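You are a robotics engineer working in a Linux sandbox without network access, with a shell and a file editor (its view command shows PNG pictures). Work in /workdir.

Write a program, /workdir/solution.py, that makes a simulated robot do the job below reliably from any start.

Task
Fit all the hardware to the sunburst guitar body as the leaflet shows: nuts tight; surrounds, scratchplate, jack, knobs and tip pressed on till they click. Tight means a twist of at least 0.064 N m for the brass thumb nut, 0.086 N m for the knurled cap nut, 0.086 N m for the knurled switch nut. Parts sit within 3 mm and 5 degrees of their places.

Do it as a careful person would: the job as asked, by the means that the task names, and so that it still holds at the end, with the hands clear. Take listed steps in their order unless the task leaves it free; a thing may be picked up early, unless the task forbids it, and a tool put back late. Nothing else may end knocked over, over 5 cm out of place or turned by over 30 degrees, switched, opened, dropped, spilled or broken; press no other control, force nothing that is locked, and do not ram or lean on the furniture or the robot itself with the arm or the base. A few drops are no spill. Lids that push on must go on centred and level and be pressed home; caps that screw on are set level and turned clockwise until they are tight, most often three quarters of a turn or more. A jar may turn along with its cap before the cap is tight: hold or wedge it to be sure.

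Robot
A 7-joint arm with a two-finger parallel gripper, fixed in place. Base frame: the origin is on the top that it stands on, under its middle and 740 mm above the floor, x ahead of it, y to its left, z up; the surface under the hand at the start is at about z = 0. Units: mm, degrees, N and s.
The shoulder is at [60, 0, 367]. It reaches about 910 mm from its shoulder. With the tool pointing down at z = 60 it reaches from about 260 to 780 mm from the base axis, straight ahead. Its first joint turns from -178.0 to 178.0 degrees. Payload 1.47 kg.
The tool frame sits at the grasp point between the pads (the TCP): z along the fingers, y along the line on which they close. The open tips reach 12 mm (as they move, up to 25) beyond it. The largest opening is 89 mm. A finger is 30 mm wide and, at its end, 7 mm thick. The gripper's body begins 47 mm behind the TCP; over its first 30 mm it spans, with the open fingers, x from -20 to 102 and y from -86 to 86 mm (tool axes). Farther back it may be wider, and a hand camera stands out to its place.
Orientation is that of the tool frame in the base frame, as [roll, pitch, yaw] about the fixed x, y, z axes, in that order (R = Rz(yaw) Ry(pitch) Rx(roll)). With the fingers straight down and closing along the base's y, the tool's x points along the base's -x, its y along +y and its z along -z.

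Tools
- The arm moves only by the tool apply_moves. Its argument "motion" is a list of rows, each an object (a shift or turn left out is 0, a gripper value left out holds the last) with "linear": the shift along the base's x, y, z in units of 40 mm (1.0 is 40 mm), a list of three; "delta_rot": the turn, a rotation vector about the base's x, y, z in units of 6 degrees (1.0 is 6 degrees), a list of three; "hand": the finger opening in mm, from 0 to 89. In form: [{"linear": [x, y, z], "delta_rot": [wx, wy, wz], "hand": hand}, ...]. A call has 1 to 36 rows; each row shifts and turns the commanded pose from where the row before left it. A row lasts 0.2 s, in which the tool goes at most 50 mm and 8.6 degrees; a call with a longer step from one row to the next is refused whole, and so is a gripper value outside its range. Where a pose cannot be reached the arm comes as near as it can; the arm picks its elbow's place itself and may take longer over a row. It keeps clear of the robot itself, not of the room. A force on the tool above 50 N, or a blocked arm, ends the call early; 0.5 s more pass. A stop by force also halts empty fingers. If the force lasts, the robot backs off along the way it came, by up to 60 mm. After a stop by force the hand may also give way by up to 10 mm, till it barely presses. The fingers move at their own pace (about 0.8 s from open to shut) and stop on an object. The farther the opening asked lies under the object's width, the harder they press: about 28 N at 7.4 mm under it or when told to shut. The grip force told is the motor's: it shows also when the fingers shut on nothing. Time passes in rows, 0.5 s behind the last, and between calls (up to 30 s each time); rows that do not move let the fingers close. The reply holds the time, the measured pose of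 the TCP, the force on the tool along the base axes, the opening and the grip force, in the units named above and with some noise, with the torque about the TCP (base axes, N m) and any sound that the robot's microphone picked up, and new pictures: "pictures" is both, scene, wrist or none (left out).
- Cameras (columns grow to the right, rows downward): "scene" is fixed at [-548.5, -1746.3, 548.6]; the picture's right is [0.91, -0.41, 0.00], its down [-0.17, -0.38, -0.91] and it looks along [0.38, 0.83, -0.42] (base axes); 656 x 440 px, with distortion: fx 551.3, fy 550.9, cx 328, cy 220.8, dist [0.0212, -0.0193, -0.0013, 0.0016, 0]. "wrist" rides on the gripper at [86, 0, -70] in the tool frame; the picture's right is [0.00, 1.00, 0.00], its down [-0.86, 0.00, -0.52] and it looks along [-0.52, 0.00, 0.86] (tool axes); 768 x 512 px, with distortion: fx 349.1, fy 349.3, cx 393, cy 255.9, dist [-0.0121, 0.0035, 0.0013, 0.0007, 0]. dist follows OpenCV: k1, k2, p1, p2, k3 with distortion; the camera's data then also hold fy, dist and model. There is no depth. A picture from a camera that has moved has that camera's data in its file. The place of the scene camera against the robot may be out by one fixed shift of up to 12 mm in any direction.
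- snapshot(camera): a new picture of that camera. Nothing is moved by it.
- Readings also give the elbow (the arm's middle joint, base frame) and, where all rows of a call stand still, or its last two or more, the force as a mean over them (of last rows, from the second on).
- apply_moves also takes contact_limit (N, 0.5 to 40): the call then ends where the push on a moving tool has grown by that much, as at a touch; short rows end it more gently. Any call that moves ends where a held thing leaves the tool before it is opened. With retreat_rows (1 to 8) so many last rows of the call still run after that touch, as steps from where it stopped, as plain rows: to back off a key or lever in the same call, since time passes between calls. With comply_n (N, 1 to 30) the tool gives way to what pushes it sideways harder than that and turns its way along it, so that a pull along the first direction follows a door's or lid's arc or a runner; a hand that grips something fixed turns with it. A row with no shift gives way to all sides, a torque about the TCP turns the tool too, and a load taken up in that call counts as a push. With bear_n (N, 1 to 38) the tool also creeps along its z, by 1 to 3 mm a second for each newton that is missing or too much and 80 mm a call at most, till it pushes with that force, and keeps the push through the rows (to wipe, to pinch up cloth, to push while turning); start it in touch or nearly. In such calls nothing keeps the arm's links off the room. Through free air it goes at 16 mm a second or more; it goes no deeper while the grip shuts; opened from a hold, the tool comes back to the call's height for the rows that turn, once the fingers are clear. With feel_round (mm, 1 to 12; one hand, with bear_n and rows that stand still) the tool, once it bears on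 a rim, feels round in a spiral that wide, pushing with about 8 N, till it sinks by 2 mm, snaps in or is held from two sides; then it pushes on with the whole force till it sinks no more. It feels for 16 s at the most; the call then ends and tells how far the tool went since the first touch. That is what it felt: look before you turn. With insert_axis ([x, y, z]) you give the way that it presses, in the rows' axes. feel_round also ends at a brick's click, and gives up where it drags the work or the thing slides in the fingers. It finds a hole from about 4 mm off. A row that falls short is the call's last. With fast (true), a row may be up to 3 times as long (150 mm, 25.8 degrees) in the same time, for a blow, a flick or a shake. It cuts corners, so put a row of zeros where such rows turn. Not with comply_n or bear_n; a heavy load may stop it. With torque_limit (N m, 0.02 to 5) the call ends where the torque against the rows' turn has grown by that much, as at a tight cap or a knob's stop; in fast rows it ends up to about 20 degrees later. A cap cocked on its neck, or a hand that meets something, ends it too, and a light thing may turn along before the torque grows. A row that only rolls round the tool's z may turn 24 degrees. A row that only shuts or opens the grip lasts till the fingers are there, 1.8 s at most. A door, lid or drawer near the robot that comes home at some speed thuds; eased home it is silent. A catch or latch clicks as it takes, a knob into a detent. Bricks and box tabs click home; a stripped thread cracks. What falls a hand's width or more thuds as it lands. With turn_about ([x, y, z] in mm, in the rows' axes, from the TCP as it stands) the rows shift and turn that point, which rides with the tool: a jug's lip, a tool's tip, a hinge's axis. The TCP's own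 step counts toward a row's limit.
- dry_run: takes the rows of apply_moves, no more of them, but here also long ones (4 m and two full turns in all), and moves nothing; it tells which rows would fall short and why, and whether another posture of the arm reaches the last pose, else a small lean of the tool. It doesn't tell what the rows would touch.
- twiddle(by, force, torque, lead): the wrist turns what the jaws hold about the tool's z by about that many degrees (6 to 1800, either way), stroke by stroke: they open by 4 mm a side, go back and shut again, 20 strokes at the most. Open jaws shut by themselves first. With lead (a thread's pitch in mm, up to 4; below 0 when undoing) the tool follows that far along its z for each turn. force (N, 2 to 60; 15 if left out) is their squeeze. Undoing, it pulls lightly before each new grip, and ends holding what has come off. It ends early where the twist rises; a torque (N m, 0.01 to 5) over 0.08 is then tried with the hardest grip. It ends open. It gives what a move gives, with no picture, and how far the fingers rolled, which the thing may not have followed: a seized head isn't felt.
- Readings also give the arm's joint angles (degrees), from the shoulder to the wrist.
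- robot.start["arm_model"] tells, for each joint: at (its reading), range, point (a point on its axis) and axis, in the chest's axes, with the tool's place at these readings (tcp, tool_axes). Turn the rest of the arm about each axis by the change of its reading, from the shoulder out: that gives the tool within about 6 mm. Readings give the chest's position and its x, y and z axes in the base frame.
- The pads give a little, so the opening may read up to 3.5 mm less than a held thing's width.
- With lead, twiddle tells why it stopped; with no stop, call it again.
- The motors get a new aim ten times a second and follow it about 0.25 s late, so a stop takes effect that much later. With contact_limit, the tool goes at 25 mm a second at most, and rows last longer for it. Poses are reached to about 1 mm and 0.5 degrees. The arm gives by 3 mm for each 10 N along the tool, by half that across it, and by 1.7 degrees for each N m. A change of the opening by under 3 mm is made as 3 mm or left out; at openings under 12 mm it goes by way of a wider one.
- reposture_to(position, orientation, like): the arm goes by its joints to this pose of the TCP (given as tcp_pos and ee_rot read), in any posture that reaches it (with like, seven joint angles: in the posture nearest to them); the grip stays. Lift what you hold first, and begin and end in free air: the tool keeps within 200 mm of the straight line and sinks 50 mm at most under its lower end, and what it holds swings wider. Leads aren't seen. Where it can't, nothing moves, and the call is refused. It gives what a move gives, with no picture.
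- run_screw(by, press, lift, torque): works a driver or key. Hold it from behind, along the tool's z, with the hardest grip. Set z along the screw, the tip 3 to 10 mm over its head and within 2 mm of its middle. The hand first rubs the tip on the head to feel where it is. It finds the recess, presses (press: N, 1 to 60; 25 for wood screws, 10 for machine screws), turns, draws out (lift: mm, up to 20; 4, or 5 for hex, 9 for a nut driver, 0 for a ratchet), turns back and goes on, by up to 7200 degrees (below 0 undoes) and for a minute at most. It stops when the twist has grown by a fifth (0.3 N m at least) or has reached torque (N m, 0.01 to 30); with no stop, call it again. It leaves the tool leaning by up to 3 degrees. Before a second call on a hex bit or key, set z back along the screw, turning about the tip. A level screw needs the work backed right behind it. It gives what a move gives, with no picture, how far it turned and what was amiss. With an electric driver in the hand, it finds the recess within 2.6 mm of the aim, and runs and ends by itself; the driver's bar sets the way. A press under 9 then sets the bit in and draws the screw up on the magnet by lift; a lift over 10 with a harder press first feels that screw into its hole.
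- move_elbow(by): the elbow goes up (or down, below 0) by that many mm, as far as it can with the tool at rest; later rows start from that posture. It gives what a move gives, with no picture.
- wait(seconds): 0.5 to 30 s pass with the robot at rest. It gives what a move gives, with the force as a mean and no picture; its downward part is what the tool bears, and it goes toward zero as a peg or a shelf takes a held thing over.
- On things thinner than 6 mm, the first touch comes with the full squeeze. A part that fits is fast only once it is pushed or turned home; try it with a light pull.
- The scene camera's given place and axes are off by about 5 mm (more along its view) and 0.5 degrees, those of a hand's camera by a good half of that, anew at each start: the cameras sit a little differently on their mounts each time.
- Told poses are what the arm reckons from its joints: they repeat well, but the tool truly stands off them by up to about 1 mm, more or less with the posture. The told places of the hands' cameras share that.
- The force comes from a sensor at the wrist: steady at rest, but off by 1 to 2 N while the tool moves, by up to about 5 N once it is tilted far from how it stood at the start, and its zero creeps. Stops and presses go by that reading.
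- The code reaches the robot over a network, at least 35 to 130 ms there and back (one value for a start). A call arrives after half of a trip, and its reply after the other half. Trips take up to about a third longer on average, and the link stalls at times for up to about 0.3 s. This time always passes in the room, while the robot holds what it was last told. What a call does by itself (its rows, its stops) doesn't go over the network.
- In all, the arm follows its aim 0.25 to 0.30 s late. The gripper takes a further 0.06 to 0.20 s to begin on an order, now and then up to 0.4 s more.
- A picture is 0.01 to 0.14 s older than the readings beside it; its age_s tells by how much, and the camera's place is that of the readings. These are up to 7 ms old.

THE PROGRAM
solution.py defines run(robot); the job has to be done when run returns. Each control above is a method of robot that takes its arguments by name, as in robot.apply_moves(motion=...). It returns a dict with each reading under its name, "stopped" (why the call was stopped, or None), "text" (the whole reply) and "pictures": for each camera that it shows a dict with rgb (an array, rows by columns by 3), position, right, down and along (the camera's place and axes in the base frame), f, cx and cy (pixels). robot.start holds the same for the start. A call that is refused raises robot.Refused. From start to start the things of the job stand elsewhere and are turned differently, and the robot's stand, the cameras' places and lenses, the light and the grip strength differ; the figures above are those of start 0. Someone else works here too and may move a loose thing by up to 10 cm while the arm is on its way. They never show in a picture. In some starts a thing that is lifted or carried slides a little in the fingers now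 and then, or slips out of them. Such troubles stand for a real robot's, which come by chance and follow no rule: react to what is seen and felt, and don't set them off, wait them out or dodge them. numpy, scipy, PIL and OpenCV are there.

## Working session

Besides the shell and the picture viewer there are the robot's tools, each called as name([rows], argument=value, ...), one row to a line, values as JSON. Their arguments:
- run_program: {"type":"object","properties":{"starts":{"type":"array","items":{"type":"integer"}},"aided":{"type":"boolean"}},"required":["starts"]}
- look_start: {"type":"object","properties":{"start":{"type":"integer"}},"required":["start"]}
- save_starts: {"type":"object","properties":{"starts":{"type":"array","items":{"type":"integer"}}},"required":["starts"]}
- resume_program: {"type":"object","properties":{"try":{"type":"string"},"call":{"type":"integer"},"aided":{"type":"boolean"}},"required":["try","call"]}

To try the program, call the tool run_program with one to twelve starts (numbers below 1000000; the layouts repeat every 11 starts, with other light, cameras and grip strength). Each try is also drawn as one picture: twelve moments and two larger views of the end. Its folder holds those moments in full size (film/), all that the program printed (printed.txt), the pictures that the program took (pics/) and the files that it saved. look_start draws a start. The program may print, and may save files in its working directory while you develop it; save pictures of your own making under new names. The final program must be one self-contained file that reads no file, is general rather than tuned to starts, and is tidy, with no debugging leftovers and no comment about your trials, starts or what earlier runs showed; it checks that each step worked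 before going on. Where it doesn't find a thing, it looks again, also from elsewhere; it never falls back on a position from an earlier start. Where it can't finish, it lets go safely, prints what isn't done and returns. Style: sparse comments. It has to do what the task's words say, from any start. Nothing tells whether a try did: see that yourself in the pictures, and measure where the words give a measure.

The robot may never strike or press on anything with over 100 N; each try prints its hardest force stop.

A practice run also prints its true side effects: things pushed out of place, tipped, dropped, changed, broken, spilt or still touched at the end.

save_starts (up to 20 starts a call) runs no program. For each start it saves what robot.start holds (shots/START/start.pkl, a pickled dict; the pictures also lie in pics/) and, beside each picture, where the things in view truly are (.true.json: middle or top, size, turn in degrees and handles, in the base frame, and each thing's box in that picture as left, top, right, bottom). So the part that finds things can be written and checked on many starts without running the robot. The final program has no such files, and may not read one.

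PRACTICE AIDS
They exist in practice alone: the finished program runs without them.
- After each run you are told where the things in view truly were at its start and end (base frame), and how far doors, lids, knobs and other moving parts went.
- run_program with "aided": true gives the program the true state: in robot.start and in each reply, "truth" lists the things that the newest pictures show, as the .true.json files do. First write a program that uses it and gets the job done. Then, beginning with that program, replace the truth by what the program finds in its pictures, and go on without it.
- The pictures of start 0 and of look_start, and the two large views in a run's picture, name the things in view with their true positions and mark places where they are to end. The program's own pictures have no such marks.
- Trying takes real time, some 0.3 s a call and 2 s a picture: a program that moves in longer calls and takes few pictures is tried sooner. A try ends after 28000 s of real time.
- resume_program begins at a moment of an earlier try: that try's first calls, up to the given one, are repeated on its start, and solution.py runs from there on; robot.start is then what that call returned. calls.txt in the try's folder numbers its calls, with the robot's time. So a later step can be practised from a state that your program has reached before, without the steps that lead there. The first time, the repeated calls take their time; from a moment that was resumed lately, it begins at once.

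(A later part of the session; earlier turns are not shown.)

View /workdir/pics/t.jpg

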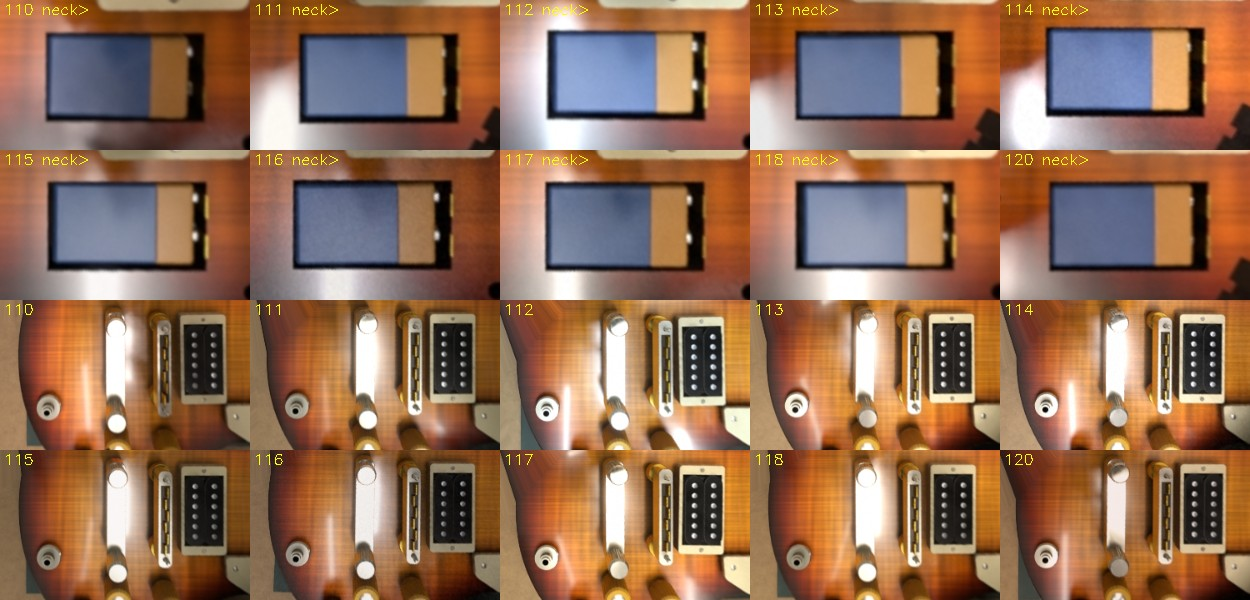

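run_program(starts=[130,122,126,129], aided=false)

```text
start 130: the program ran to its end; ended at 3414 s after 1753 calls; force stops 0; side effects: none; picture: runs/044_start130/film.png
truly, at the start (base frame, mm): guitar bridge middle [543.0, 265.0, 7.0], turned 151.0 degrees; guitar tailpiece middle [290.0, 110.0, 7.0], turned -45.0 degrees; blue block battery middle [406.0, 196.0, 9.0], turned 64.0 degrees; black switch washer middle [401.0, -29.0, 18.0], turned -45.0 degrees; brass thumb nut middle [333.0, -54.0, 13.0], turned -33.0 degrees; knurled cap nut middle [306.0, 15.0, 16.0], turned -35.0 degrees; brass thumb nut middle [297.0, -79.0, 16.0], turned -50.0 degrees; knurled cap nut middle [272.0, -23.0, 16.0], turned -42.0 degrees; cream scratchplate middle [484.0, 107.0, 7.0], turned -60.0 degrees; knurled switch nut middle [382.0, 35.0, 14.0], turned -32.0 degrees; amber switch tip middle [520.0, 80.0, 19.0], turned 90.0 degrees; gold volume knob middle [446.0, 128.0, 12.0], turned -92.0 degrees; gold volume knob middle [289.0, 66.0, 8.0], turned -159.0 degrees; black tone knob middle [351.0, -2.0, 21.0], turned -154.0 degrees; black tone knob middle [592.0, 247.0, 8.0], turned -98.0 degrees; round jack cup middle [268.0, -115.0, 11.0], turned 150.0 degrees
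truly, at the end (base frame, mm): guitar bridge middle [90.0, 321.0, 61.0], turned -42.0 degrees; guitar tailpiece middle [57.0, 352.0, 55.0], turned -42.0 degrees; nickel humbucker middle [190.0, 232.0, 42.0], turned 138.0 degrees; black humbucker middle [123.0, 292.0, 42.0], turned -42.0 degrees; black switch washer middle [285.0, 250.0, 46.0], turned 12.0 degrees; brass thumb nut middle [115.0, 348.0, 51.0], turned 110.0 degrees; knurled cap nut middle [29.0, 321.0, 67.0], turned 24.0 degrees; brass thumb nut middle [66.0, 293.0, 51.0], turned -153.0 degrees; knurled cap nut middle [84.0, 382.0, 67.0], turned 123.0 degrees; cream pickup surround middle [123.0, 291.0, 49.0], turned -42.0 degrees; cream pickup surround middle [190.0, 231.0, 49.0], turned 138.0 degrees; cream scratchplate middle [134.0, 182.0, 45.0], turned -42.0 degrees; knurled switch nut middle [285.0, 250.0, 51.0], turned 12.0 degrees; amber switch tip middle [285.0, 250.0, 68.0], turned -60.0 degrees; gold volume knob middle [4.0, 291.0, 56.0], turned -9.0 degrees; gold volume knob middle [36.0, 251.0, 56.0], turned 96.0 degrees
All the hardware is fitted.

start 122: the program ran to its end; ended at 3045 s after 1541 calls; force stops 0; side effects: none; picture: runs/044_start122/film.png
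truly, at the start (base frame, mm): guitar bridge middle [205.0, -130.0, 7.0], turned -88.0 degrees; guitar tailpiece middle [360.0, -165.0, 7.0], turned 89.0 degrees; blue block battery middle [405.0, -396.0, 9.0], turned -112.0 degrees; black switch washer middle [286.0, -301.0, 15.0], turned -93.0 degrees; knurled cap nut middle [249.0, -249.0, 19.0], turned -102.0 degrees; brass thumb nut middle [151.0, -290.0, 13.0], turned -103.0 degrees; knurled cap nut middle [217.0, -286.0, 16.0], turned -114.0 degrees; cream scratchplate middle [518.0, -228.0, 7.0], turned 132.0 degrees; knurled switch nut middle [295.0, -229.0, 14.0], turned -79.0 degrees; amber switch tip middle [409.0, -116.0, 6.0], turned -67.0 degrees; gold volume knob middle [336.0, -387.0, 8.0], turned -106.0 degrees; gold volume knob middle [266.0, -178.0, 18.0], turned 87.0 degrees; black tone knob middle [368.0, -219.0, 8.0], turned -25.0 degrees; black tone knob middle [427.0, -328.0, 8.0], turned -58.0 degrees; round jack cup middle [396.0, -267.0, 11.0], turned -20.0 degrees; purple plug middle [287.0, -426.0, 10.0], turned 117.0 degrees
truly, at the end (base frame, mm): guitar bridge middle [286.0, 161.0, 61.0], turned 91.0 degrees; guitar tailpiece middle [285.0, 206.0, 55.0], turned 91.0 degrees; nickel humbucker middle [289.0, 27.0, 42.0], turned -89.0 degrees; black humbucker middle [288.0, 117.0, 42.0], turned 91.0 degrees; black switch washer middle [369.0, -29.0, 46.0], turned 8.0 degrees; brass thumb nut middle [249.0, 160.0, 51.0], turned 82.0 degrees; knurled cap nut middle [244.0, 205.0, 67.0], turned 40.0 degrees; brass thumb nut middle [323.0, 161.0, 51.0], turned -1.0 degrees; knurled cap nut middle [326.0, 207.0, 67.0], turned 33.0 degrees; cream pickup surround middle [287.0, 116.0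, 49.0], turned -89.0 degrees; cream pickup surround middle [289.0, 26.0, 49.0], turned 92.0 degrees; cream scratchplate middle [215.0, 34.0, 45.0], turned -89.0 degrees; knurled switch nut middle [369.0, -30.0, 51.0], turned -5.0 degrees; amber switch tip middle [369.0, -30.0, 68.0], turned 108.0 degrees; gold volume knob middle [205.0, 203.0, 56.0], turned -43.0 degrees; gold volume knob middle [198.0, 152.0, 56.0], turned -121.0 degrees
All the hardware is fitted.

start 126: the program ran to its end; ended at 3044 s after 1522 calls; force stops 0; side effects: none; picture: runs/044_start126/film.png
truly, at the start (base frame, mm): guitar bridge middle [269.0, 80.0, 7.0], turned 143.0 degrees; guitar tailpiece middle [550.0, 295.0, 7.0], turned 4.0 degrees; black humbucker middle [-275.0, 478.0, 13.0], turned 128.0 degrees; blue block battery middle [500.0, 242.0, 9.0], turned 133.0 degrees; black switch washer middle [458.0, 31.0, 15.0], turned -43.0 degrees; brass thumb nut middle [341.0, 52.0, 13.0], turned -46.0 degrees; knurled cap nut middle [348.0, 2.0, 19.0], turned -67.0 degrees; brass thumb nut middle [378.0, -61.0, 13.0], turned -47.0 degrees; knurled cap nut middle [400.0, -30.0, 23.0], turned -45.0 degrees; cream scratchplate middle [539.0, 107.0, 7.0], turned -48.0 degrees; knurled switch nut middle [417.0, 72.0, 14.0], turned -40.0 degrees; amber switch tip middle [493.0, 200.0, 6.0], turned -72.0 degrees; gold volume knob middle [305.0, -78.0, 8.0], turned -18.0 degrees; gold volume knob middle [367.0, 104.0, 18.0], turned -63.0 degrees; black tone knob middle [461.0, 113.0, 12.0], turned 133.0 degrees; black tone knob middle [291.0, -132.0, 8.0], turned 29.0 degrees
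truly, at the end (base frame, mm): guitar bridge middle [122.0, 352.0, 61.0], turned 137.0 degrees; guitar tailpiece middle [89.0, 383.0, 55.0], turned 137.0 degrees; nickel humbucker middle [220.0, 260.0, 42.0], turned 138.0 degrees; black humbucker middle [155.0, 322.0, 42.0], turned 137.0 degrees; black switch washer middle [316.0, 278.0, 46.0], turned 130.0 degrees; brass thumb nut middle [148.0, 378.0, 51.0], turned 4.0 degrees; knurled cap nut middle [117.0, 413.0, 67.0], turned 79.0 degrees; brass thumb nut middle [97.0, 324.0, 51.0], turned 28.0 degrees; knurled cap nut middle [61.0, 352.0, 67.0], turned 48.0 degrees; cream pickup surround middle [155.0, 321.0, 49.0], turned -42.0 degrees; cream pickup surround middle [221.0, 260.0, 49.0], turned 138.0 degrees; cream scratchplate middle [164.0, 212.0, 45.0], turned -43.0 degrees; knurled switch nut middle [316.0, 278.0, 51.0], turned 115.0 degrees; amber switch tip middle [316.0, 278.0, 68.0], turned 45.0 degrees; gold volume knob middle [67.0, 283.0, 56.0], turned 27.0 degrees; gold volume knob middle [36.0, 322.0, 56.0], turned -74.0 degrees
All the hardware is fitted.

start 129: the program ran to its end; ended at 3163 s after 1583 calls; force stops 0; side effects: none; picture: runs/044_start129/film.png
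truly, at the start (base frame, mm): guitar bridge middle [310.0, 128.0, 7.0], turned 142.0 degrees; guitar tailpiece middle [375.0, 141.0, 7.0], turned 137.0 degrees; nickel humbucker middle [-4.0, 565.0, 13.0], turned -69.0 degrees; black humbucker middle [-74.0, 633.0, 13.0], turned 114.0 degrees; blue block battery middle [578.0, 331.0, 9.0], turned -144.0 degrees; black switch washer middle [436.0, 6.0, 18.0], turned -45.0 degrees; brass thumb nut middle [337.0, -40.0, 16.0], turned -37.0 degrees; knurled cap nut middle [363.0, 28.0, 16.0], turned -39.0 degrees; brass thumb nut middle [316.0, 6.0, 13.0], turned -36.0 degrees; knurled cap nut middle [389.0, -20.0, 19.0], turned -50.0 degrees; cream scratchplate middle [559.0, 114.0, 7.0], turned 51.0 degrees; knurled switch nut middle [363.0, 80.0, 21.0], turned -45.0 degrees; amber switch tip middle [409.0, 83.0, 16.0], turned -65.0 degrees; gold volume knob middle [563.0, 181.0, 8.0], turned -73.0 degrees; gold volume knob middle [462.0, -20.0, 8.0], turned -156.0 degrees; round jack cup middle [453.0, 229.0, 11.0], turned 177.0 degrees
truly, at the end (base frame, mm): guitar bridge middle [122.0, 353.0, 61.0], turned 137.0 degrees; guitar tailpiece middle [89.0, 384.0, 55.0], turned -43.0 degrees; nickel humbucker middle [220.0, 261.0, 42.0], turned -43.0 degrees; black humbucker middle [155.0, 324.0, 42.0], turned 137.0 degrees; black switch washer middle [316.0, 280.0, 46.0], turned 5.0 degrees; brass thumb nut middle [97.0, 326.0, 51.0], turned -173.0 degrees; knurled cap nut middle [117.0, 414.0, 67.0], turned -57.0 degrees; brass thumb nut middle [148.0, 380.0, 51.0], turned 44.0 degrees; knurled cap nut middle [61.0, 355.0, 67.0], turned 170.0 degrees; cream pickup surround middle [155.0, 323.0, 49.0], turned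 137.0 degrees; cream pickup surround middle [221.0, 262.0, 49.0], turned 136.0 degrees; cream scratchplate middle [164.0, 214.0, 45.0], turned -43.0 degrees; knurled switch nut middle [316.0, 279.0, 51.0], turned -14.0 degrees; amber switch tip middle [316.0, 279.0, 68.0], turned -56.0 degrees; gold volume knob middle [67.0, 285.0, 56.0], turned 6.0 degrees; gold volume knob middle [36.0, 325.0, 56.0], turned 29.0 degrees
All the hardware is fitted.
```

```bash
cd /workdir; cmp solution.py runs/044_start130/solution.py && echo same; cp solution.py dev/solution_044.py; ls runs/044_start130/pics | wc -l; ls runs/044_start130/pics | head -4; cat runs/044_start130/pics/$(ls runs/044_start130/pics | grep json | tail -1) | head -c 700; echo; python3 - <<'E'
import cv2, numpy as np
ims=[]
for s in (130,122,126,129):
    im=cv2.imread(f'/workdir/runs/044_start{s}/film.png')[600:]; cv2.putText(im,str(s),(30,25),0,.8,(0,255,255),2); ims.append(im)
cv2.imwrite('/workdir/pics/t.jpg',np.vstack(ims),[1,88])
E
```

```text
same
522
000_scene.json
000_scene.png
000_wrist.json
000_wrist.png
{"position": [51.9, 475.1, 200.0], "right": [0.7055, -0.7087, 0.0024], "down": [-0.6076, -0.6033, 0.5165], "along": [-0.3647, -0.3658, -0.8563], "f": 349.1, "cx": 393.0, "cy": 255.9, "fy": 349.3, "dist": [-0.0121, 0.0035, 0.0013, 0.0007, 0], "model": "radial", "age_s": 0.051}
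```

View /workdir/pics/t.jpg

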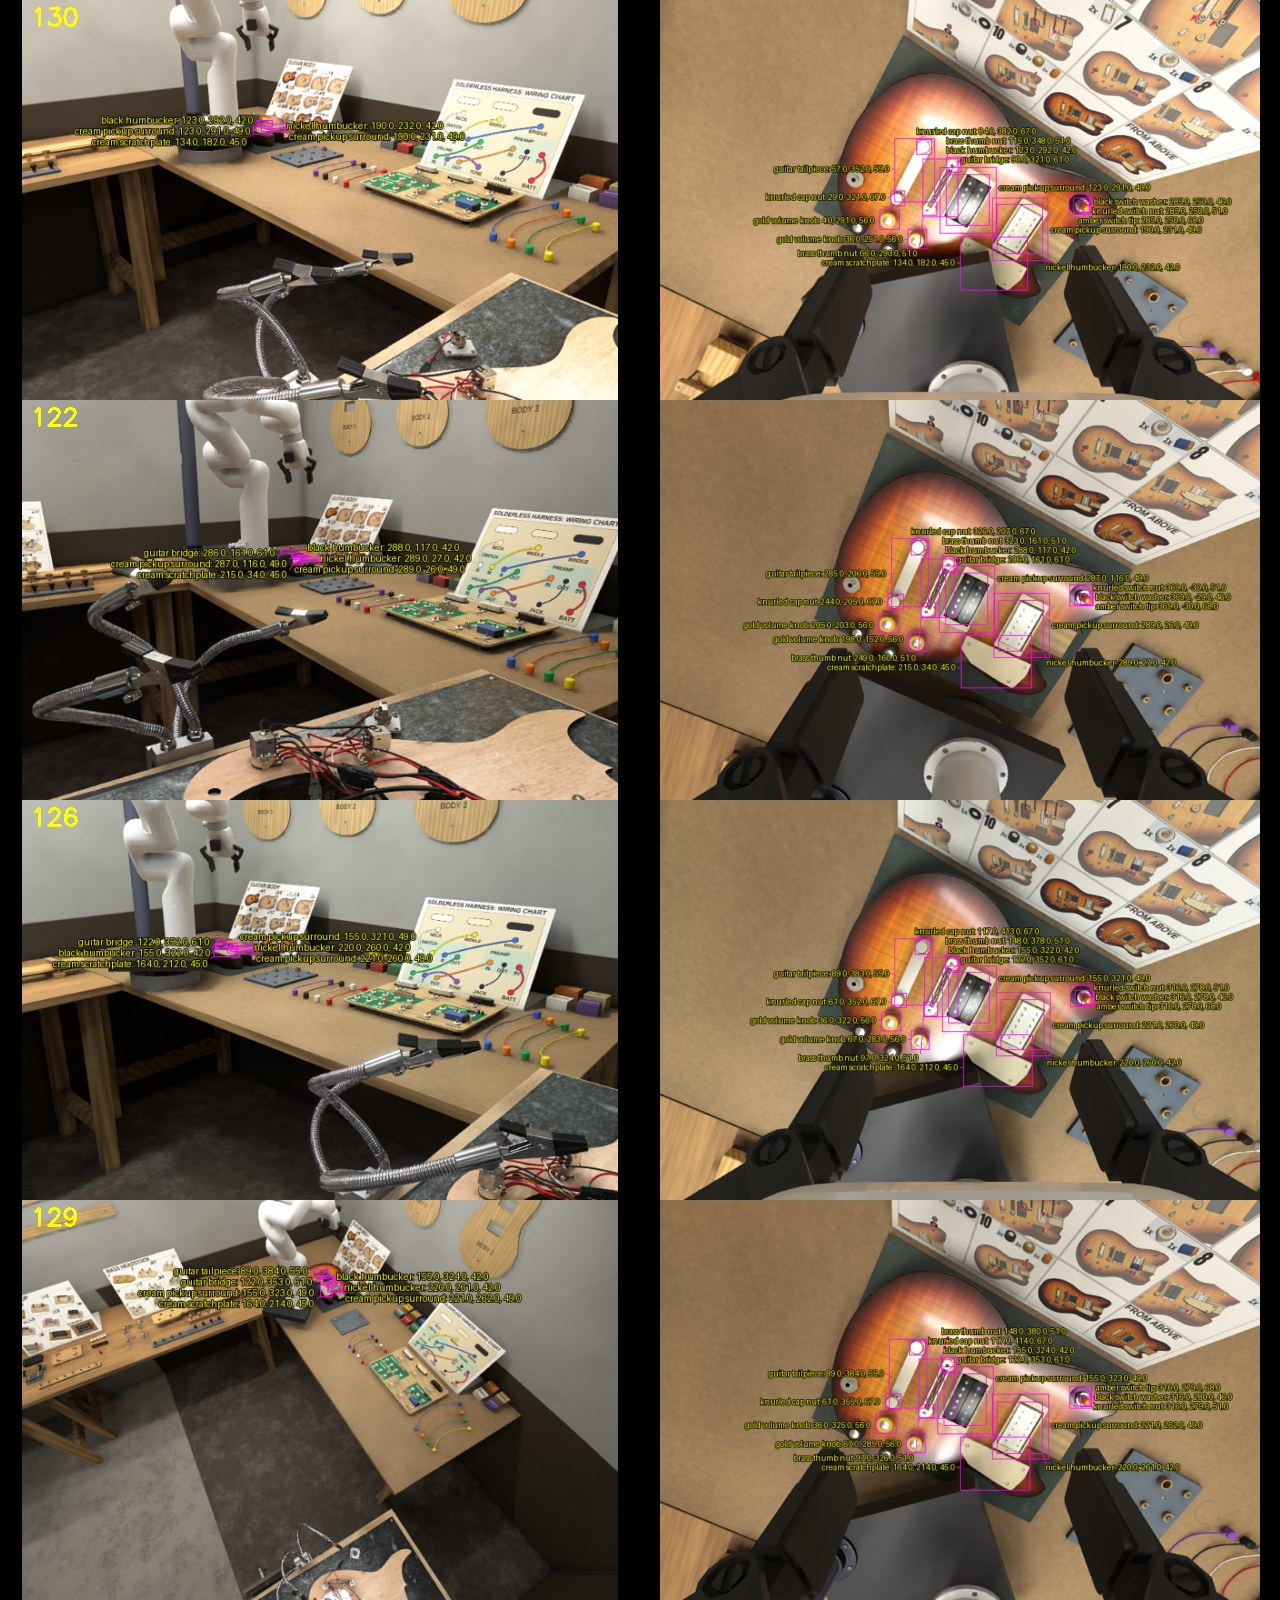

